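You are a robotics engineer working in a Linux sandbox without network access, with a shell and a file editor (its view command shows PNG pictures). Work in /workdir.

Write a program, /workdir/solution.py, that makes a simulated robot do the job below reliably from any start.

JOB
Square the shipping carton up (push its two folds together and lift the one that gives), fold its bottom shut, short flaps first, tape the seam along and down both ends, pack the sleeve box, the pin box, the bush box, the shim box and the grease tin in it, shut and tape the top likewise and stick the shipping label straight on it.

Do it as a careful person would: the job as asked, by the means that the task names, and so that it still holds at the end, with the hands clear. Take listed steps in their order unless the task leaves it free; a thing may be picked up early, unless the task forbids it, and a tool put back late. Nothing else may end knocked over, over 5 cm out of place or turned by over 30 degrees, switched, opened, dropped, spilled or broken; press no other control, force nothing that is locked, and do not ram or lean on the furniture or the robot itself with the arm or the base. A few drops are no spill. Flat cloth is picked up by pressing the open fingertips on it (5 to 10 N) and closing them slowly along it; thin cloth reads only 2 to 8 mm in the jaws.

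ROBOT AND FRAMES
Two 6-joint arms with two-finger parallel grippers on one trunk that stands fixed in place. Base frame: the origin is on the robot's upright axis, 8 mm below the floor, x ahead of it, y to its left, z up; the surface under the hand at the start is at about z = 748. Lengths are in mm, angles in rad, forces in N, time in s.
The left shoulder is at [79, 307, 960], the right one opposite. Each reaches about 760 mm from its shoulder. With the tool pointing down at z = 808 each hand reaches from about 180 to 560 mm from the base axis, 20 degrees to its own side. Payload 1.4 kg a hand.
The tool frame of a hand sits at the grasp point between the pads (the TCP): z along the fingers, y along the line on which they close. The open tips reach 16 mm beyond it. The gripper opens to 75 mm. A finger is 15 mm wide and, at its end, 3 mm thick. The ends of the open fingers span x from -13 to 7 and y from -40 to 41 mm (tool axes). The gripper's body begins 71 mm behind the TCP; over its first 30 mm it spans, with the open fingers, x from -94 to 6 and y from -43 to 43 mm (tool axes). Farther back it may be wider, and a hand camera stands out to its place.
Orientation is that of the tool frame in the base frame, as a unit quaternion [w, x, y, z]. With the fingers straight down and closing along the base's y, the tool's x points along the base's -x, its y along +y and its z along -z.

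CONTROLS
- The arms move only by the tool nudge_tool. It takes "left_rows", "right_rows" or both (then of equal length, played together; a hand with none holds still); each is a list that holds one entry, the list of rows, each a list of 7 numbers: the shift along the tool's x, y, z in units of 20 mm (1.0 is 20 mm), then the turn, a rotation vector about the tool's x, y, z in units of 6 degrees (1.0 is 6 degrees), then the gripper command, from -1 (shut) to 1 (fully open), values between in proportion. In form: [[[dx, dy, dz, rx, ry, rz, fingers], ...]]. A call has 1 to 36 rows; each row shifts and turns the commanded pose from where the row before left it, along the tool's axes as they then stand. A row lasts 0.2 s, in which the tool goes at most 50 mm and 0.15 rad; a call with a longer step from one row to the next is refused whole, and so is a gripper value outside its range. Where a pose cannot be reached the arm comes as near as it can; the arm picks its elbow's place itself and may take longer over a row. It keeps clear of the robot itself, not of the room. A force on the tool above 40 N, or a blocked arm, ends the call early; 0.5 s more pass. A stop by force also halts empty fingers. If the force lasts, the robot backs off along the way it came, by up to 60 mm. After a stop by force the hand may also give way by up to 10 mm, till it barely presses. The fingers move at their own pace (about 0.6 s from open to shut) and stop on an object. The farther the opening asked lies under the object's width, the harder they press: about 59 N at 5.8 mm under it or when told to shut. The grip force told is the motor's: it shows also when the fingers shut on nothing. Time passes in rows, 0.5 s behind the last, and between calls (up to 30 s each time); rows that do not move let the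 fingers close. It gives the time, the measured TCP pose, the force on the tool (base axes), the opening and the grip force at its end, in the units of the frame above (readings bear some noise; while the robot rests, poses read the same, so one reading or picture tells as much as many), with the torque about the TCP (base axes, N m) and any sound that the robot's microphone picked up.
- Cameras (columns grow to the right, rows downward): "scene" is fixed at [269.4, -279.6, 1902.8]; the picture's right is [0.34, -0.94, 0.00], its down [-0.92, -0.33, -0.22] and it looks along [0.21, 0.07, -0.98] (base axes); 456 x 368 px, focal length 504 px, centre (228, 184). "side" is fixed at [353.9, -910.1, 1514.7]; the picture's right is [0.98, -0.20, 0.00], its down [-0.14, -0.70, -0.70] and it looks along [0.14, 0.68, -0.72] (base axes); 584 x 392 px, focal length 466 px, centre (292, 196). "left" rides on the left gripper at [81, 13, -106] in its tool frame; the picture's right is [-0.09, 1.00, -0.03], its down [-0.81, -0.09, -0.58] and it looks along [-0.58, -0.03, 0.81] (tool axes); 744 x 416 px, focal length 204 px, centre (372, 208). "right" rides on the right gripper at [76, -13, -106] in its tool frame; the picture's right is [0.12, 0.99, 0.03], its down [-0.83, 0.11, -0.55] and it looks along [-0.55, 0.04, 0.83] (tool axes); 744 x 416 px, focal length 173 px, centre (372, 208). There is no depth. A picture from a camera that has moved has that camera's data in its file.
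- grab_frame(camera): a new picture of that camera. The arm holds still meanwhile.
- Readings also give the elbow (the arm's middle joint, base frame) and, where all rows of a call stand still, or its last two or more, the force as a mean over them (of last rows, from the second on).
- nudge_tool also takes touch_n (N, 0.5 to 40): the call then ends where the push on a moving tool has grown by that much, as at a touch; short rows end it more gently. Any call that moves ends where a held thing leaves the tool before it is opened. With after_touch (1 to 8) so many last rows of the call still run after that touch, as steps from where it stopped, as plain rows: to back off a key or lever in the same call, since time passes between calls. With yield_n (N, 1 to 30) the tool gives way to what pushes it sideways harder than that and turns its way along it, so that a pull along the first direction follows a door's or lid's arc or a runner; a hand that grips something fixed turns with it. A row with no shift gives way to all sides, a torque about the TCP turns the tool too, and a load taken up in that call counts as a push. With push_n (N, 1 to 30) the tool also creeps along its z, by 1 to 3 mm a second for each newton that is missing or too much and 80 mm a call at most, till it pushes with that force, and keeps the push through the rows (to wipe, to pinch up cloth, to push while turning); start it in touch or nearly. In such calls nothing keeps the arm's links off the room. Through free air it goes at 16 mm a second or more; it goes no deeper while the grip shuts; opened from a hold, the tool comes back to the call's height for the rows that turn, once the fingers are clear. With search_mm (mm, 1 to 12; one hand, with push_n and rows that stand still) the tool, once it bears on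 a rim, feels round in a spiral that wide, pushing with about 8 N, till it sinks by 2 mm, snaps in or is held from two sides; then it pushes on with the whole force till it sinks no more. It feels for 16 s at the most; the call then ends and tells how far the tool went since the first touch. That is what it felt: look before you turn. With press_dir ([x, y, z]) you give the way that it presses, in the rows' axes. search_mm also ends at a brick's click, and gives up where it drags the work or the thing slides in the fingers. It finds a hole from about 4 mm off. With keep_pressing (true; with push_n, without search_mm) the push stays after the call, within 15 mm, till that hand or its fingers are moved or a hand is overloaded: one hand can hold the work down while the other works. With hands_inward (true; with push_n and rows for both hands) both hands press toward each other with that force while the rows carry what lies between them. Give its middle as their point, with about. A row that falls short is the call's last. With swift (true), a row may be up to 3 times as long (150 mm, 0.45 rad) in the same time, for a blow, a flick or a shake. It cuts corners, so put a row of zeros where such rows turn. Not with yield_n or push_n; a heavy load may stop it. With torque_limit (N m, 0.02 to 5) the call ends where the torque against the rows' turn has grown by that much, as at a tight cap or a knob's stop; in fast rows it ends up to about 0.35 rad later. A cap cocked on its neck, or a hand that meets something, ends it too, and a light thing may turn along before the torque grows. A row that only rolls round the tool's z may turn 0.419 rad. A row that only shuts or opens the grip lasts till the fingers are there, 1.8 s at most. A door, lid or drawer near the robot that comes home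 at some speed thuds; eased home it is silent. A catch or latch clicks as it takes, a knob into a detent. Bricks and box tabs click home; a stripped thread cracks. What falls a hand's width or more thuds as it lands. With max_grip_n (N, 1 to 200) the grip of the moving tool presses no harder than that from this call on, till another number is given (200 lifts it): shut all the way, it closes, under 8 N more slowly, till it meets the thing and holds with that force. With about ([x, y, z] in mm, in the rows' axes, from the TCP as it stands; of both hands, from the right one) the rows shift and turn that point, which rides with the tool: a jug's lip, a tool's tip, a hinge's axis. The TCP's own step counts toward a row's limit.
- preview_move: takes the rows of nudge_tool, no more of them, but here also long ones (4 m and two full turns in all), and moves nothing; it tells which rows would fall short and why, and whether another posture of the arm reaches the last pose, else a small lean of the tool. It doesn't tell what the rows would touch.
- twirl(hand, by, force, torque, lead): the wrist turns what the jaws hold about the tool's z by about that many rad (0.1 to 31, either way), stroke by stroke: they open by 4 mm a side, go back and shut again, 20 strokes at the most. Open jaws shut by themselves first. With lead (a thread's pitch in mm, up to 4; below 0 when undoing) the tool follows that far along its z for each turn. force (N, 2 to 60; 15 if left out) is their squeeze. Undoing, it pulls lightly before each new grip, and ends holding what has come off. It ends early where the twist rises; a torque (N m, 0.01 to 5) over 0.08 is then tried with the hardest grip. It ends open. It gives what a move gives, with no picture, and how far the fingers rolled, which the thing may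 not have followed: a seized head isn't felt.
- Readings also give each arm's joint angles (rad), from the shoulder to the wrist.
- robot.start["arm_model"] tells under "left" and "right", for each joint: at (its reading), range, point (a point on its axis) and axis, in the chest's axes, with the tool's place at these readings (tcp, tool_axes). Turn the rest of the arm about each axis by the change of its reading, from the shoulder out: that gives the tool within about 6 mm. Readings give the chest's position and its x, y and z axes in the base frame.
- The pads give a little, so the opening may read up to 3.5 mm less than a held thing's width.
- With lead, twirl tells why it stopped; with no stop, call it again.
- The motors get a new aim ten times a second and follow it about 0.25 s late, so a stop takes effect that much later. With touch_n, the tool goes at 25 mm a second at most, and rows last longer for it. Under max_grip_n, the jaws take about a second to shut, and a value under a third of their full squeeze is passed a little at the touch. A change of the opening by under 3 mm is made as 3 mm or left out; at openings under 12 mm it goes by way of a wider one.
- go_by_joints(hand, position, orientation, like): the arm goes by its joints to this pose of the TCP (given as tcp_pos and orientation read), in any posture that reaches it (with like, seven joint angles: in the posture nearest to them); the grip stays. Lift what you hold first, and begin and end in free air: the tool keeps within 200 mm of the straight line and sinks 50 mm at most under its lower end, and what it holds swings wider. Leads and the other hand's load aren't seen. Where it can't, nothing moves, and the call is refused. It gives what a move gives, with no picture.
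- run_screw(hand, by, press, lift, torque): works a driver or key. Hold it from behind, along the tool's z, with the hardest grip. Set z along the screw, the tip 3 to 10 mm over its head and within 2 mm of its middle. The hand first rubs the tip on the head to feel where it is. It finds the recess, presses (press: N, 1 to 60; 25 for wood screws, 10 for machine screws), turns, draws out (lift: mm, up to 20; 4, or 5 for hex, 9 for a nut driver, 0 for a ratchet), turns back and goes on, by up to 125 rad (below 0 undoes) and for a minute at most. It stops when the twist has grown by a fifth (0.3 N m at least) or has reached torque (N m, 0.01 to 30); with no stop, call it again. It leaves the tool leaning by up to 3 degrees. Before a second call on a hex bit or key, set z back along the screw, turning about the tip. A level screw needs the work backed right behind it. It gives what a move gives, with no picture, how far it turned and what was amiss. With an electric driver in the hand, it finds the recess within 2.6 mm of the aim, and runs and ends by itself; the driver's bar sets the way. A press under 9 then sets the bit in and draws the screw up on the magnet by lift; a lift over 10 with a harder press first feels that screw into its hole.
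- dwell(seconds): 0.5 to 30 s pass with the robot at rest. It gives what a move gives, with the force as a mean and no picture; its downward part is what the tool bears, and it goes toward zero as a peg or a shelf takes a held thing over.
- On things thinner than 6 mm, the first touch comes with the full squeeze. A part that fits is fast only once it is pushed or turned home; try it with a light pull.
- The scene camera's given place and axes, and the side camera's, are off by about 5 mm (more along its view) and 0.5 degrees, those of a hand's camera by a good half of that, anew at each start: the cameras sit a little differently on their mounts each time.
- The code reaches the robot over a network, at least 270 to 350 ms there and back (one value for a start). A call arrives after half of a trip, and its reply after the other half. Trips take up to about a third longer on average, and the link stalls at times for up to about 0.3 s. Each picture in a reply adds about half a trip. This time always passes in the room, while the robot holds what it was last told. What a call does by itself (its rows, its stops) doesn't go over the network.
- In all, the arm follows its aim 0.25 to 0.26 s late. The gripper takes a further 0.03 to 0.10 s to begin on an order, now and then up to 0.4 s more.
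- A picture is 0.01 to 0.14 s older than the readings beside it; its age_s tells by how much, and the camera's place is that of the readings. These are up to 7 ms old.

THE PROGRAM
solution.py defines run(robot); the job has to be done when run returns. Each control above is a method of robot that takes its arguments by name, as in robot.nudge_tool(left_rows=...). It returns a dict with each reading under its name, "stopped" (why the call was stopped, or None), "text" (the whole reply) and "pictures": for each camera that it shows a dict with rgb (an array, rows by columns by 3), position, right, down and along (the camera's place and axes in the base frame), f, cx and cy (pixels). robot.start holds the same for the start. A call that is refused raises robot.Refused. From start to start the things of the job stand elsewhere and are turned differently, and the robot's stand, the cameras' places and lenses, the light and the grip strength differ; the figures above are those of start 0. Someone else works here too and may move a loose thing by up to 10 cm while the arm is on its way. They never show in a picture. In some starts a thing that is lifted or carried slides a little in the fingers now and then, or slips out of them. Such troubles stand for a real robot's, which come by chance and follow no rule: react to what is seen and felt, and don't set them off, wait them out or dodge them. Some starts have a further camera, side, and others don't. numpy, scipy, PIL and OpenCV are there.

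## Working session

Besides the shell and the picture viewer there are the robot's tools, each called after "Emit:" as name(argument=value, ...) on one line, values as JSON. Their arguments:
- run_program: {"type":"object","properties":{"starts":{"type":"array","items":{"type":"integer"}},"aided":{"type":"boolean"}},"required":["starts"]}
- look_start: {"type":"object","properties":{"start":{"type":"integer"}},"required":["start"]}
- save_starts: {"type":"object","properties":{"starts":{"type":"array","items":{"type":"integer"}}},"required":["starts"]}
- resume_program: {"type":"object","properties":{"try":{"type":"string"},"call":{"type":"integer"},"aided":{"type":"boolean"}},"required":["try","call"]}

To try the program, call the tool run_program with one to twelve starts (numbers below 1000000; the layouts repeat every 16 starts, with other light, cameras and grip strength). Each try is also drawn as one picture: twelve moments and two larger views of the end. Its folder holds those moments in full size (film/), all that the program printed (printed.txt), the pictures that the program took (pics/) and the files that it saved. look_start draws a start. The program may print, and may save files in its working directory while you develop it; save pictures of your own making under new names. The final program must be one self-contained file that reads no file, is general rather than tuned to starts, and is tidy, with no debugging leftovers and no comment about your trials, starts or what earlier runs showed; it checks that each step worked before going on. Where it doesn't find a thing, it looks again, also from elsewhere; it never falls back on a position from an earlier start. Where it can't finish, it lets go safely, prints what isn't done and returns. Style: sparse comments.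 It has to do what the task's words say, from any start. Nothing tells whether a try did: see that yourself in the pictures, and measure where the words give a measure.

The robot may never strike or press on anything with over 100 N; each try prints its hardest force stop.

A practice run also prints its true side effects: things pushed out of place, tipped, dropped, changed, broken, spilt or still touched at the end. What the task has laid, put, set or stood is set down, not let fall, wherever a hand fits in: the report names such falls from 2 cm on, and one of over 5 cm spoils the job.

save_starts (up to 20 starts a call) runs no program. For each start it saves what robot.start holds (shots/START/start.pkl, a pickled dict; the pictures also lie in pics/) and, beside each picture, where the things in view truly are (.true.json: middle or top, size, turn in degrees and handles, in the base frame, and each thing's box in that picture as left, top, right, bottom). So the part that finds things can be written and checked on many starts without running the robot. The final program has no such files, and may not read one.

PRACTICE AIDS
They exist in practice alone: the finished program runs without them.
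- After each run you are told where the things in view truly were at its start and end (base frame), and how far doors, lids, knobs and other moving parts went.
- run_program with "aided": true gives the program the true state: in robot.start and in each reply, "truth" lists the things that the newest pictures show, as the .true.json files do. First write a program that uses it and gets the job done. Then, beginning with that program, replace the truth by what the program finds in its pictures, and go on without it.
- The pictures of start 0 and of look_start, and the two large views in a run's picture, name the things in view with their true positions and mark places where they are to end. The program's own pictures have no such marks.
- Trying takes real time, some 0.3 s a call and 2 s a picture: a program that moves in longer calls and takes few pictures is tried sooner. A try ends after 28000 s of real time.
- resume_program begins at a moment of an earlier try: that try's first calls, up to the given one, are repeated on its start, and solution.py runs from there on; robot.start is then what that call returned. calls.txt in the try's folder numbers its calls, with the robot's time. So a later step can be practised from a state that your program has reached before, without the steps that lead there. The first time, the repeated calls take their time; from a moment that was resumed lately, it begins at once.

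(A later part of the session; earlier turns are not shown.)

```bash
cd /workdir && cat src/motion.py src/plan.py
```

```text
TIP = vec(2, 0, 15.5)
FINGER_EDGE = TIP, EY
NO_PUSH = np.zeros(3)


class Arm:
    """One arm's wanted pose, and the command that gets the soft joints there against friction and load."""

    idle, edge, load = False, FINGER_EDGE, None

    def __init__(self, side, rig, reply):
        self.side, self.rig = side, rig
        self.read(reply)
        self.opening = self.gap
        self.unload()
        self.relax()

    @property
    def aim(self):
        return self.rig.tool(self.side, self.wanted)

    @property
    def p(self):
        return self.rig.tool(self.side, self.joints)[0]

    @property
    def R(self):
        return self.rig.tool(self.side, self.joints)[1]

    @property
    def tip(self):
        return self.p + self.R @ self.edge[0]

    def read(self, reply):
        self.joints = np.delete(vec(*reply[self.side + "_joint angles"]), 2)
        self.gap = reply[self.side + "_finger_gap"]
        self.force = vec(*reply.get(self.side + "_mean force", reply[self.side + "_ft_force"]))

    def unload(self):
        self.load, self.burden, self.carried = None, (0.0, np.zeros(3)), np.zeros((0, 4))

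    def relax(self):
        self.push = np.zeros(3)
        self.wanted = self.command = self.joints
        self.lead = np.zeros(6)

    def friction(self):
        load = np.abs(gravity(self.side, self.wanted))
        return (vec(5, 4, 4, 7, 7, 9) + vec(0, 1.9, 1.7, 5, 22, 0) * load) / 1000

    def step(self, p, R, opening, push):
        q = self.rig.posture(self.side, p, R)
        band = np.maximum(self.friction(), np.abs(self.lead) - 0.3 * np.abs(q - self.wanted))
        self.lead = np.clip(self.lead + 5 * (q - self.wanted), -band, band)
        ahead = WRIST_DELAY * (q - self.wanted)
        self.wanted, self.opening, self.push, self.idle = q, opening, push, False
        return np.r_[np.clip(q + ahead + self.lead + self.strain(q, R, push), *(LIMITS + (0.02, -0.02)).T), opening]

    def strain(self, q, R, push):
        weight, centre = self.burden
        wrench = np.r_[push + weight * EZ, np.cross(R @ centre, weight * EZ) + np.cross(R @ self.edge[0], push)]
        return wrench @ jacobian(self.side, q) / 1000 * (1 / STIFFNESS + GEAR_GIVE)

    def correct(self):
        miss = self.wanted - self.joints
        lead = np.where(miss * self.lead > 0, self.lead + miss, 0.7 * np.sign(miss) * self.friction())
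        lead = np.sign(miss) * np.clip(np.abs(lead), 0.7 * self.friction(), 3 * self.friction() + 0.01)
        self.lead = np.where(np.abs(miss) > vec(2, 2, 2, 4, 4, 10) / 1000, lead, self.lead)

    def row(self, order):
        (p, R), (p2, R2) = forward(self.side, self.command), forward(self.side, order)
        return [*(R.T @ (p2 - p) / 20).tolist(), *(turn_of(R.T @ R2) / (6 * DEG)).tolist(),
                float(np.clip(order[6] / 37.5 - 1, -1, 1))]


class Body:
    def __init__(self, robot):
        self.robot, self.last = robot, robot.start
        self.rig = Rig(robot.start)
        self.arms = {side: Arm(side, self.rig, robot.start) for side in SIGN}
        self.left, self.right = self.arms["left"], self.arms["right"]

    def view(self, camera):
        return View(self.rig, camera, self.robot.grab_frame(camera=camera)["pictures"][camera])

    def play(self, tracks, **options):
        """Plays equally long lists of (position, rotation, opening, push); gives the reason of a stop."""
        arms = [self.arms[side] for side in tracks]
        rows = []
        for steps in zip(*tracks.values()):
            orders = [arm.step(*step) for arm, step in zip(arms, steps)]
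            whole = np.array([arm.row(order) for arm, order in zip(arms, orders)])
            size = np.linalg.norm(whole[:, :6].reshape(-1, 2, 3), axis=2) / (2.35, 1.35)
            for remaining in range(1 + int(size.max()), 0, -1):
                rows.append([])
                for arm, order in zip(arms, orders):
                    part = np.r_[arm.command + (order[:6] - arm.command) / remaining, order[6]]
                    rows[-1].append(arm.row(part))
                    arm.command = part[:6]
        for first in range(0, len(rows), 36):
            batch = zip(*rows[first:first + 36])
            self.last = self.robot.nudge_tool(**{side + "_rows": [list(own)] for side, own in zip(tracks, batch)},
                                              **options)
            for arm in self.arms.values():
                arm.read(self.last)
            if self.last["stopped"] or "out of reach" in self.last["text"]:
                stop = self.last["stopped"] or "out of reach"
                for arm in arms:
                    arm.relax()
                    if stop == "out of reach":
                        self.anchor(arm)
                return stop
        return None

    def anchor(self, arm):
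        """Makes the command known again after a call that fell short."""
        p, R = forward(arm.side, arm.command)
        try:
            self.last = self.robot.go_by_joints(hand=arm.side, position=p.tolist(), like=np.insert(arm.command, 2, 0).tolist(),
                                                orientation=np.roll(Rotation.from_matrix(R).as_quat(), 1).tolist())
        except self.robot.Refused:
            return
        arm.read(self.last)

    def move(self, speed=150, spin=0.6, rest=0, **request):
        """Goes straight through the waypoints given as left= and right=; see at()."""
        paths = {side: request.pop(side) for side in SIGN if side in request}
        paths = {side: [path] if isinstance(path, tuple) else path for side, path in paths.items()}
        tracks = {side: [] for side in paths}
        here = {side: (*self.arms[side].aim, self.arms[side].opening, self.arms[side].push) for side in paths}
        for k in range(max(map(len, paths.values()))):
            goal = {side: [old if new is None else new for old, new in zip(here[side], at(*path[min(k, len(path) - 1)]))]
                    for side, path in paths.items()}
            twist = {side: turn_of(here[side][1].T @ goal[side][1]) for side in paths}
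            seconds = max(max(np.linalg.norm(goal[s][0] - here[s][0]) / speed, np.linalg.norm(twist[s]) / spin,
                              np.linalg.norm(goal[s][3] - here[s][3]) / 20) for s in paths)
            count = max(1, math.ceil(seconds / 0.2 - 1e-6))
            for side in paths:
                (p, R, _, push), (p2, _, opening, push2) = here[side], goal[side]
                tracks[side] += [(p + t * (p2 - p), R @ turn(t * twist[side]), opening, push + t * (push2 - push))
                                 for t in np.arange(1, count + 1) / count]
            here = goal
        return self.play({side: track + track[-1:] * rest for side, track in tracks.items()}, **request)

    def go(self, arm, *path, **options):
        return self.move(**{arm.side: list(path)}, **options)

    def both(self, path, **options):
        return self.move(**{side: [poses[side] for poses in path] for side in SIGN}, **options)

    def grip(self, arm, opening, **options):
        return self.go(arm, at(opening=opening), **options)

    def settle(self, *arms, within=1.5, tries=4):
        for _ in range(tries):
            arms = [arm for arm in arms if np.linalg.norm(arm.p - arm.aim[0]) > within]
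            if not arms:
                break
            for arm in arms:
                arm.correct()
            self.move(rest=1, **{arm.side: at() for arm in arms})

    def swing(self, **paths):
        """Goes through free air by these waypoints, with evenly turning joints."""
        tracks = {}
        for side, path in paths.items():
            q, opening, track = self.arms[side].wanted, self.arms[side].opening, []
            for point in [path] if isinstance(path, tuple) else path:
                p, R, new, _ = at(*point)
                opening = opening if new is None else new
                change = self.rig.posture(side, p, R) - q
                twists = np.array([jacobian(side, q + t * change) @ change for t in (0, 0.5, 1)])
                count = 1 + int((np.linalg.norm(twists.reshape(3, 2, 3), axis=2) / (44, 0.13)).max())
                track += [(*self.rig.tool(side, q + t * change), opening, np.zeros(3))
                          for t in np.arange(1, count + 1) / count]
                q = q + change
            tracks[side] = track
        count = max(map(len, tracks.values())) + 2
        return self.play({side: track + track[-1:] * (count - len(track)) for side, track in tracks.items()})


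def at(p=None, R=None, opening=None, push=None):
    """A waypoint: pose, opening (mm) and the force (N) to exert there. What is left out stays as it is."""
    return p, R, opening, push


def hand(ahead, tilt=0.0, lean=0.0, roll=0.0):
    """The tool pointing down, rolled, leant to the left and then tilted toward the level direction ahead (degrees)."""
    return frame(EZ, ahead) @ turn(-tilt * DEG * EY) @ turn(lean * DEG * EX) @ turn(math.pi * EY) @ turn(roll * DEG * EZ)


def tip_at(point, R, opening=0, tip=TIP):
    return point - R @ tip, R, opening


def shifted(pose, shift):
    return (pose[0] + shift, *pose[1:])


def level(heading):
    return vec(math.cos(heading * DEG), math.sin(heading * DEG), 0)
def chain(a, b, count):
    return np.linspace(a, b, count)


FINGER = np.vstack([chain((5.5, 1.5, 14, 1.5), (2, 5.5, -20, 5.5), 7), chain((-1.5, 1.5, 14, 1.5), (-28, 5.5, -20, 5.5), 8),
                    chain((-13, 5, -15, 5), (-22, 9, -40, 9), 3), chain((0, 7, -30, 7), (-8, 16, -58, 16), 3),
                    chain((-36, 7, -30, 7), (-45, 16, -58, 16), 3), [(-28, 16, -58, 16), (-62, 10, -54, 10), (-82, 10, -62, 10)]])
PALM = np.vstack([[(x, y, -81, 14) for x in chain(-85, -4, 5) for y in chain(-34, 34, 4)],
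                  chain((-44, 0, -105, 31), (-44, 0, -185, 33), 4), chain((0, 0, -127, 13), (70, 0, -127, 13), 5)])


def hand_balls(opening):
    """The hand as balls (x, y, z, radius) in the tool's axes."""
    finger = FINGER + (0, opening / 2, 0, 0)
    return np.vstack([finger, finger * (1, -1, 1, 1), PALM, [(88, y, -120, 20) for y in (-14, 14)]])


def arm_balls(side, q):
    shoulder, elbow, wrist, hand = arm_points(side, q)
    across = vec(-SIGN[side] * math.sin(q[0]), math.cos(q[0]), 0)
    pitch = q[1] + q[2]
    bow = elbow - 60 * (math.cos(pitch) * np.cross(across, EZ) - math.sin(pitch) * EZ)
    motor = hand - np.cross(across, hand - wrist) * 0.9
    points = np.vstack([chain(shoulder, elbow, 7), chain(bow, wrist, 7), chain(wrist, motor, 3)[1:], (wrist + hand) / 2,
                        (60, -300 * SIGN[side], 930)])
    return np.c_[points, [48] + [38] * 5 + [46] + [36] * 8 + [30, 36, 45]]


def placed(balls, p, R):
    return np.c_[p + balls[:, :3] @ R.T, balls[:, 3]]


class Room:
    """Blocks that the arms have to keep off."""

    def __init__(self, blocks):
        blocks = np.array(blocks)
        edges = blocks[:, (4, 2, 1)] - blocks[:, :1]
        self.half = np.linalg.norm(edges, axis=2) / 2
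        self.axes = edges / self.half[..., None] / 2
        self.middle = (self.axes * blocks.mean(1, keepdims=True)).sum(2)

    def distance(self, balls):
        return self.distances(balls).min()

    def distances(self, balls):
        local = np.abs((balls[:, :3] @ self.axes.reshape(-1, 3).T).reshape(len(balls), -1, 3) - self.middle) - self.half
        outside = np.sqrt((np.maximum(local, 0) ** 2).sum(2)) + np.minimum(local.max(2), 0)
        return outside.min(1) - balls[:, 3]


def ball_distance(a, b):
    return (cdist(a[:, :3], b[:, :3]) - a[:, 3:] - b[:, 3]).min()


LINK_ROOM = vec(0, 0, 0, 20)
STAND = Room([block(vec(-150, -460, 500), 280 * EX, 920 * EY, 402 * EZ)])


def self_distance(hand, links):
    """How far an arm stays from the stand and from its own shoulder."""
    return min(STAND.distance(hand) - 3, STAND.distance(links[7:-1]) - 28, ball_distance(hand, links[[0, 1, 2, 3, 4, -1]]) + 8)


class Planner(Body):
    def balls(self, arm, q, opening=None):
        own = np.vstack([hand_balls(arm.opening if opening is None else opening), arm.carried])
        return placed(own, *self.rig.tool(arm.side, q, weight=0)), arm_balls(arm.side, q)

    def partner(self, arm):
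        return self.left if arm is self.right else self.right

    def judge(self, arm, blocks, opening=None, other=None):
        """A function that tells how far a posture stays from the blocks, the stand and the other arm."""
        room, partner = Room(blocks), self.partner(arm)
        hand2, links2 = self.balls(partner, partner.wanted if other is None else other)
        others = np.vstack([hand2, links2 + LINK_ROOM])

        def clearance(q):
            hand, links = self.balls(arm, q, opening)
            return min(room.distance(np.vstack([hand, links[7:-1]])), self_distance(hand, links),
                       ball_distance(np.vstack([hand, links + LINK_ROOM]), others))
        return clearance

    def comfort(self, room, poses, floor):
        """How freely the arms stand at these poses: 1 is ample, under 0 they touch something or fall short."""
        postures = {side: self.rig.posture(side, *pose[:2], exact=False) for side, pose in poses.items()}
        worst = min(map(margin, postures.values())) / 0.3
        if worst <= floor:
            return worst
        whole = []
        for side, arm in self.arms.items():
            if side in poses:
                q, (p, R, opening, push) = postures[side], at(*poses[side])
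                if push is not None and push.any():
                    worst = min(worst, margin(q + arm.strain(q, R, push)) / 0.15)
                own = np.vstack([hand_balls(opening), arm.carried])
                from_tips = np.linalg.norm(np.cross(own[:, :3] - arm.edge[0], arm.edge[1]), axis=1)
                hand, links = placed(own, p, R), arm_balls(side, q)
                worst = min(worst, (room.distances(hand) / np.clip(0.12 * from_tips, 1, 15))[from_tips > 14].min(),
                            room.distance(links[7:-1]) / 20, self_distance(hand, links) / 20)
            else:
                hand, links = self.balls(arm, arm.wanted)
            whole.append(np.vstack([hand, links + LINK_ROOM]))
        return min(worst, ball_distance(*whole) / 20)

    def choose(self, plan, low, high, what, least=0.1):
        """Varies the style of a plan, which yields rooms and poses, from the middle of its range till it is comfortable."""
        def rate(style, floor):
            worst = 1.0
            for step in plan(*style):
                worst = min(worst, self.comfort(*step, floor) if isinstance(step, tuple) else step)
                if worst <= floor:
                    break
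            return worst

        low, high, chance = vec(*low), vec(*high), np.random.default_rng(0)
        results, seeds = [], [(low + high) / 2]
        for enough in (0.7, 0.5, 0.35, 0.25, 0.15, 0.1):
            value = -math.inf
            for attempt in range(len(seeds) + 55 * len(low)):
                if attempt < len(seeds):
                    style = seeds[attempt]
                else:
                    reach = min(attempt / 150 + 0.05, chance.choice([0.02, 0.06, 0.15, 0.5]))
                    style = np.clip(best + (high - low) * chance.normal(0, reach, len(low)), low, high)
                rating = rate(style, value)
                if rating > value:
                    best, value = style, rating
                if value >= 1:
                    break
            results.append((value, *best))
            if max(results)[0] >= max(enough, least):
                break
            seeds = chance.uniform(low, high, (30 * len(low), len(low)))
        value, *best = max(results)
        note(what, vec(*best), round(value, 2), len(results), explain(plan(*best), value))
        if value < least:
            raise NoRoom(f"there is no room to {what}")
        return best

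    def route(self, arm, goal, clearance):
        start, side = arm.wanted, arm.side
        ends = [(forward(side, q)[0], min(clearance(q) - 1.5, 18)) for q in (start, goal)]

        def free(a, b):
            count = 2 + int(np.abs((b - a) * (500, 500, 400, 250, 180, 120)).max() / 14)
            for t in sorted(np.arange(1, count + 1) / count, key=lambda t: (t * 2.618) % 1):
                q = a + t * (b - a)
                p = forward(side, q)[0]
                if clearance(q) < min(18, *(room + 0.2 * np.linalg.norm(p - end) for end, room in ends)):
                    return False
            return True

        if free(start, goal):
            return [goal]
        chance = np.random.default_rng(0)
        trees = [[(start, None)], [(goal, None)]]
        for attempt in range(600):
            own, far = trees[attempt % 2], trees[1 - attempt % 2]
            node = own[0 if attempt < 8 else chance.integers(len(own))]
            p, R = forward(side, node[0])
            wild = min(1, attempt // 2 / 12)
            lift = EZ * chance.uniform(1 - wild, 1) - R[:, 2] * chance.uniform(0, wild) + chance.normal(0, 0.4 * wild, 3)
            q = inverse(side, p + 90 * lift, R)
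            q = q + chance.uniform(0, wild) * (far[0][0] - q) * (chance.random(6) < 0.3)
            q = np.clip(q, LIMITS[:, 0] + (0.08, 0.08, 0.55, 0.08, 0.08, 0.08), LIMITS[:, 1] - 0.08)
            if not free(node[0], q):
                continue
            own.append((q, node))
            for target in sorted(far, key=lambda n: np.abs(n[0] - q).sum())[:2]:
                if free(q, target[0]):
                    halves = []
                    for link in (own[-1], target):
                        halves.append([])
                        while link:
                            halves[-1].append(link[0])
                            link = link[1]
                    path = halves[attempt % 2][::-1] + halves[1 - attempt % 2]
                    for k in range(len(path) - 2, 0, -1):
                        if free(path[k - 1], path[k + 1]):
                            del path[k]
                    return path[1:]
        raise Failure(f"the {side} arm finds no free way")

    def travel(self, arm, p, R, opening=None, blocks=None):
        """Goes round everything to a pose."""
        goal = self.rig.posture(arm.side, p, R)
        if margin(goal) < -0.02:
            raise Failure(f"the {arm.side} arm does not reach {p.round()}")
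        partner = self.partner(arm)
        if partner.idle and ball_distance(np.vstack(self.balls(arm, goal)), np.vstack(self.balls(partner, partner.wanted))) < 50:
            self.withdraw(partner)
        clearance = self.judge(arm, self.obstacles() if blocks is None else blocks, opening)
        if clearance(goal) < -6:
            raise Failure(f"the {arm.side} hand has no room at {p.round()}")
        stop = self.swing(**{arm.side: [(*self.rig.tool(arm.side, q), opening) for q in self.route(arm, goal, clearance)]})
        if stop:
            raise Failure(f"the {arm.side} arm was stopped on its way")

    def withdraw(self, arm):
        s = SIGN[arm.side]
        home = vec(270, -430 * s, 1000)
        if np.linalg.norm(arm.aim[0] - home) > 20:
            self.travel(arm, home, turn(-0.45 * s * EZ) @ turn(2.9 * EY))
```

```bash
cd /workdir && cat src/things.py src/sight.py
```

```text
CARD, LENGTH, WIDTH, FLAP, INSET = 3.7, 220.0, 150.0, 76.4, 3.0
HALF_HEIGHT = (48.1, 44.1, 48.1, 44.1)
CARTON_RIM = BROWN, ROOM


def panels(opening, flaps=np.zeros((2, 4))):
    """Walls and flaps, seen from the front wall's outer middle: x along it, y to the top, z to the back wall."""
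    side = WIDTH * vec(math.cos(opening), 0, math.sin(opening))
    a, b = vec(-LENGTH / 2, 0, CARD), vec(LENGTH / 2, 0, CARD)
    creases = [a, b, b + side, a + side, a]
    bodies = []
    for k, half in enumerate(HALF_HEIGHT):
        run = creases[k + 1] - creases[k]
        along = unit(run)
        out = vec(along[2], 0, -along[0])
        bodies.append(block(creases[k] - half * EY, run, 2 * half * EY, CARD * out))
        for end, angles in zip((-EY, EY), flaps):
            c, s = math.cos(angles[k]), math.sin(angles[k])
            face = s * end + c * out
            bodies.append(block(creases[k] + INSET * along + half * end + CARD / 2 * (out - face),
                                run - 2 * INSET * along, FLAP * (c * end - s * out), CARD * face))
    return np.array(bodies)


def flat_carton(x):
    return vec(x[0], x[1], 0) + panels(2 * DEG) @ turn(x[2] * EZ).T


class Carton:
    """Its middle and axes (as in panels), its opening and its flaps: bottom, top by front, right, back, left."""

    def __init__(self, p, R):
        self.p, self.R, self.opening, self.flaps = p, R, 2 * DEG, np.zeros((2, 4))

    def bodies(self, opening=None, flaps=None):
        own = panels(self.opening if opening is None else opening, self.flaps if flaps is None else flaps)
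        return self.p + (own - own[::3].mean((0, 1))) @ self.R.T

    def origin(self):
        return self.bodies()[0].mean(0) - CARD / 2 * self.R[:, 2]

    @property
    def upper(self):
        return int(self.R[2, 1] > 0)

    @property
    def seam(self):
        """The long direction, to the right."""
        return self.R[:, 0] * np.sign(-self.R[1, 0])

    @property
    def ahead(self):
        return np.cross(EZ, self.seam)

    def hinge(self, toward):
        """The number, crease middle and outward direction of the upper flap that faces this way."""
        walls = self.bodies()[::3]
        k = int(np.argmax((walls[:, 1] - walls[:, 0]) @ toward))
        return k, walls[k].mean(0) + HALF_HEIGHT[k] * EZ, unit(walls[k, 1] - walls[k, 0])

    def on_flap(self, toward, angle, radius, off=0.0):
        _, middle, out = self.hinge(toward)
        c, s = math.cos(angle * DEG), math.sin(angle * DEG)
        return middle + radius * (c * EZ - s * out) + (CARD / 2 + off) * (s * EZ + c * out)

    def track(self, views, shift=8, opening=0.05, flaps=0.0):
        def shape(x):
            bodies = (self.bodies(x[3], x[4:].reshape(2, 4)) - self.p) @ turn(x[2] * EZ).T
            return bodies + (x[0], x[1], -bodies[..., 2].min())

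        guess = np.r_[self.p[:2], 0, self.opening, self.flaps.ravel()]
        spread = np.r_[shift, shift, shift / 100, opening, np.ravel(flaps + 0 * self.flaps)] + 1e-3
        x, seen = fit(views, shape, guess, spread, CARTON_RIM, (20, 14, 9, 6, 4, 2.5, 2.5))
        self.p = shape(x)[::3].mean((0, 1)) + views[0].rig.table * EZ
        self.R, self.opening, self.flaps = turn(x[2] * EZ) @ self.R, x[3], x[4:].reshape(2, 4)
        note("track", self.p, (x - guess)[:3] / (1, 1, DEG), x[3:] / DEG, round(seen, 2))
        return seen


def cuboid(x, y, z):
    low, high = np.transpose([x, y, z])
    return low + CORNERS * (high - low)


def cylinder(x, y, radius, z):
    angles = np.arange(20) * math.pi / 10
    return np.array([(x + radius * math.cos(a), y + radius * math.sin(a), end) for a in angles for end in z])


class Thing:
    """A rigid thing on the table. Its shape is what the arms keep off, its looks are what the cameras find."""

    grip, cell, ground, scale = 200, 5, TABLE | BROWN, 1.0

    def bodies(self):
        return self.p + self.scale * np.array(self.shape) @ self.R.T

    def moved(self, p, R):
        other = copy.copy(self)
        other.p, other.R = p, R
        return other

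    def held(self, hold, opening, up=0):
        return self.p + self.R @ hold[0] + up * EZ, self.R @ hold[1], opening

    def field(self, views, points):
        return evidence(views, points, self.colour, self.ground, 2)

    def seek(self, views, centre, reach, allowed):
        """Takes the likeliest place within reach of a point, and tells how well it matches."""
        table = views[0].rig.table
        grid = level_grid(vec(*centre[:2], table + self.level), reach, self.cell)
        score, x, y, yaw = match(self.field(views, grid), grid, [self.scale * body for body in self.looks],
                                 np.array(self.yaws) * DEG, allowed(grid))
        self.p, self.R = vec(x, y, table), turn(yaw * EZ)
        return score

    def track(self, views, shift=8, growth=0.0):
        """Refines the place by the outline, and tells which share of that is seen."""
        def shape(x):
            return [vec(x[0], x[1], 0) + x[3] * body @ (turn(x[2] * EZ) @ self.R).T for body in self.looks]

        x, seen = fit(views, shape, (*self.p[:2], 0, self.scale), (shift, shift, shift / 60, growth + 1e-4),
                      (self.colour, self.ground), (14, 10, 7, 5, 3.5, 2.5))
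        self.p, self.R, self.scale = vec(x[0], x[1], views[0].rig.table), turn(x[2] * EZ) @ self.R, x[3]
        return seen


class Bench(Thing):
    """The table, with the wall to its left."""

    name, colour, ground, level, cell, yaws = "table", TABLE, ROOM | DARK | PALE, 0, 15, range(-20, 21, 2)
    looks = [cuboid((-350, 350), (-700, 700), (-25, 0))]
    shape = looks + [cuboid((-1000, 350), (900, 1000), (0, 900))]

    def inland(self, points):
        return ((350, 700) - np.abs((points - self.p) @ self.R)[..., :2]).min(-1)


class Leaflet(Thing):
    name, colour, ground, level, cell, yaws = "leaflet", PALE, ROOM, 8, 10, range(-130, -49, 4)
    looks = [block(vec(-213, 0, 0), 426 * EX, vec(0, 152, 264), vec(0, 2.6, -1.5))]
    shape = looks + [cuboid((-213, 213), (25, 400), (0, 40))]


class Label(Thing):
    """The label on its feeder; it stands out toward -y."""

    name, colour, ground, level, cell, yaws = "label", PALE, ROOM | BROWN | DARK, 75, 4, range(-150, -29, 6)
    looks = [cuboid((-38, 38), (-57, 57), (75, 75.5))]
    shape = [cuboid((-60, 60), (-33, 85), (0, 75)), cuboid((-38, 38), (-57, -30), (73, 77))]

    def field(self, views, points):
        return (super().field(views, points) + evidence(views, points - 65 * EZ, DARK, TABLE | BROWN | PALE, 0.5)) / 2


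ROLLER, HANDLE = vec(141.5, -50.5, 29), vec(-50, -17.5, 24)


class Gun(Thing):
    name, colour, level, yaws, weight = "tape gun", RED | ORANGE | YELLOW, 29, range(-180, 180, 6), 4.1
    looks = [cuboid((-153, -27), (-28, -7), (10, 48)), cylinder(35, 7, 55, (4, 54))]
    shape = ([cuboid((-153, -18), (-29, -6), (0, 48)), cuboid((80, 154), (-62, -17), (0, 55))]
             + [vec(35, 7, 0) + cuboid((-55, 55), (-23, 23), (0, 57)) @ turn(a * DEG * EZ).T for a in (0, 45, 90, 135)])
    balls = np.vstack([chain((-140, -17, 29, 22), (-30, -17, 29, 22), 5),
                       [(*point, 18) for point in cylinder(35, 7, 38, (19, 40)).reshape(10, 4, 3)[:, :2].reshape(-1, 3)],
                       [(x, y, z, 10) for x, y in ((141.5, -50.5), (122, -34), (100, -25)) for z in (12, 29, 46)]])


class Item(Thing):
    grip, level, cell = 15, 15, 3

    def __init__(self, name, size, hue, weight):
        self.name, self.usual_size, self.hue, self.weight, self.round = name, vec(*size), hue, weight, size[0] == size[1]
        self.colour, self.yaws = hue | PALE, [0] if self.round else range(0, 180, 9)
        self.shape = [(CORNERS - (0.5, 0.5, 0)) * size]
        self.looks = [cylinder(0, 0, size[0] / 2, (0, size[2]))] if self.round else self.shape

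    @property
    def size(self):
        return self.scale * self.usual_size

    @property
    def wide(self):
        return min(75, self.size[1] + 22)

    @property
    def balls(self):
        radius = self.size[2] / 2
        grid = [np.linspace(-1, 1, 2 + int(length / 30)) * (length / 2 - 0.7 * radius) for length in self.size[:2]]
        return np.array([(x, y, radius, radius) for x in grid[0] for y in grid[1]])

    def field(self, views, points):
        body = evidence(views, points, self.colour, YELLOW | ORANGE | RED | BLUE | self.ground, 1.5)
        weight = np.maximum(body + 0.3, 0.01)
        tinted = cv2.blur(weight * evidence(views, points, self.hue, PALE), (15, 15)) / cv2.blur(weight, (15, 15))
        usual = 0.85 if self.round or self.hue == PALE else -0.15
        return np.minimum(body, 2.2 - 3 * np.abs(tinted - usual))

    def hold(self, tilt, heading):
        R = hand(level(heading if self.round else 180 * (heading > 0)), tilt)
        return (self.size[2] - 6) * EZ - R @ vec(-1, 0, 8), R


def goods():
    return [Item("shim box", (60, 44, 26), BLUE, 0.7), Item("grease tin", (50, 50, 30), RED | ORANGE, 0.7),
            Item("sleeve box", (86, 52, 28), YELLOW, 2.0), Item("pin box", (86, 44, 28), ORANGE | RED, 2.0),
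            Item("bush box", (66, 52, 32), PALE, 2.0)]
MIDDLE = vec(520, -170, 0)


class Observer(Planner):
    def __init__(self, robot):
        super().__init__(robot)
        self.bench, self.leaflet, self.label, self.gun, self.items = Bench(), Leaflet(), Label(), Gun(), goods()
        self.standing, self.carton, self.overhead = [], None, False

    def obstacles(self, *without):
        without += self.left.load, self.right.load
        return [body for thing in self.standing if thing not in without for body in thing.bodies()]

    def outlooks(self, arm, target, distance, blocks, slant=0.5, count=60):
        """Free postures from which the arm's camera looks down at the target, past the fingers."""
        seat, axes = self.rig.mount[arm.side]
        clearance, chance, found = self.judge(arm, blocks), np.random.default_rng(0), []
        for _ in range(150 * count):
            sight = unit(vec(*chance.normal(0, slant, 2), -1))
            R = frame(sight, chance.normal(size=3)) @ turn(vec(-0.33, 0, 0) + chance.normal(0, 0.06, 3)) @ axes.T
            q = self.rig.posture(arm.side, target - distance * chance.uniform(0.85, 1.2) * sight - R @ seat, R, exact=False)
            if margin(q) > 0.12 and clearance(q) > 30:
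                found.append(q)
                if len(found) == count:
                    break
        return found

    def view_from(self, arm, q, blocks=None):
        self.travel(arm, *self.rig.tool(arm.side, q), blocks=blocks)
        arm.idle = True
        return self.view(arm.side)

    def sweep(self):
        """Pictures of the whole table from high up."""
        views = []
        for turned, tilt in ((-1, 20), (0, 8), (1, 20)):
            headings = {"left": 33 * turned - 16, "right": 40 * turned - 3}
            self.swing(**{side: (vec(60, -300 * SIGN[side], 1000 + 2 * tilt) + 290 * level(heading),
                                 hand(level(0.6 * heading), tilt), 0) for side, heading in headings.items()})
            views += [self.view(side) for side in SIGN]
        return views

    def calibrate(self):
        """Looks at the flat carton from many postures, and learns from its outline where the hands truly are."""
        rig, views = self.rig, self.sweep()
        for side in SIGN:
            rig.learn_tints([view for view in views if view.name == side])
        grid = level_grid(MIDDLE + rig.table * EZ, 600, 10)
        _, *flat = match(evidence(views, grid, *CARTON_RIM), grid, flat_carton((0, 0, 0)), np.arange(-175, 0, 5) * DEG)
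        prior, reaches = (rig.state, rig.weight), (30, 30, 25, 20, 12, 8, 5, 3, 2.5, 2.5)
        flat, seen = fit(views, flat_carton, flat, (30, 30, 0.1), CARTON_RIM, reaches, True)
        if seen < 0.4:
            raise Failure("the flat carton is not to be seen")
        self.find(self.bench, views, reach=1100)
        self.find(self.leaflet, views)
        blocks = [*(self.bench.bodies() + 90 * EZ), *(self.leaflet.bodies() - 30 * EX)]
        for arm in (self.right, self.left):
            choices = np.array(self.outlooks(arm, flat_carton(flat).mean((0, 1)) + rig.table * EZ, 330, blocks, 0.6, 150))
            picked = [choices[0]]
            while len(picked) < 10:
                picked.append(choices[cdist(choices, picked, w=(9, 2, 1, 1, 1, 0.4)).min(1).argmax()])
            while picked:
                views.append(self.view_from(arm, picked.pop(cdist([arm.wanted], picked).argmin()), blocks))
            self.withdraw(arm)
        overhead = self.view("scene")
        rig.learn_tints([overhead])
        self.overhead = fit([overhead], flat_carton, flat, (20, 20, 0.02), CARTON_RIM, reaches[3:], True)[1] > 0.6
        rig.state, rig.weight = prior
        flat, seen = fit(views + [overhead] * self.overhead, flat_carton, flat, (30, 30, 0.1), CARTON_RIM, reaches, True)
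        note("flat", flat / (1, 1, DEG), round(seen, 2), round(rig.table, 1), self.overhead)
        R = turn(flat[2] * EZ)
        self.carton = Carton(vec(*flat[:2], rig.table) + R @ vec(75, 0, 6.3), R)
        self.standing.append(self.carton)
        return views

    def survey(self, views):
        for thing in (self.bench, self.leaflet, self.label, self.gun, *self.items):
            self.find(thing, views, reach=1100 if thing is self.bench else 700)

    def find(self, thing, views, centre=MIDDLE, reach=700):
        def allowed(grid):
            if thing is self.bench:
                return True
            balls = np.c_[grid.reshape(-1, 3)[:, :2], np.full((grid.size // 3, 2), (self.rig.table + 13, 12))]
            return (Room(self.obstacles(thing)).distances(balls).reshape(grid.shape[:2]) > 0) & (self.bench.inland(grid) > 0)

        score = thing.seek(views, centre, reach, allowed)
        p = thing.p
        seen = thing.track(views, 8, 0.05 * (thing in self.items and thing not in self.standing))
        note(thing.name, vec(*thing.p[:2], turn_of(thing.R)[2] / DEG), f"{score:.2f} {seen:.2f} {thing.scale:.3f}", (thing.p - p)[:2])
        if thing not in self.standing:
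            self.standing.append(thing)
```

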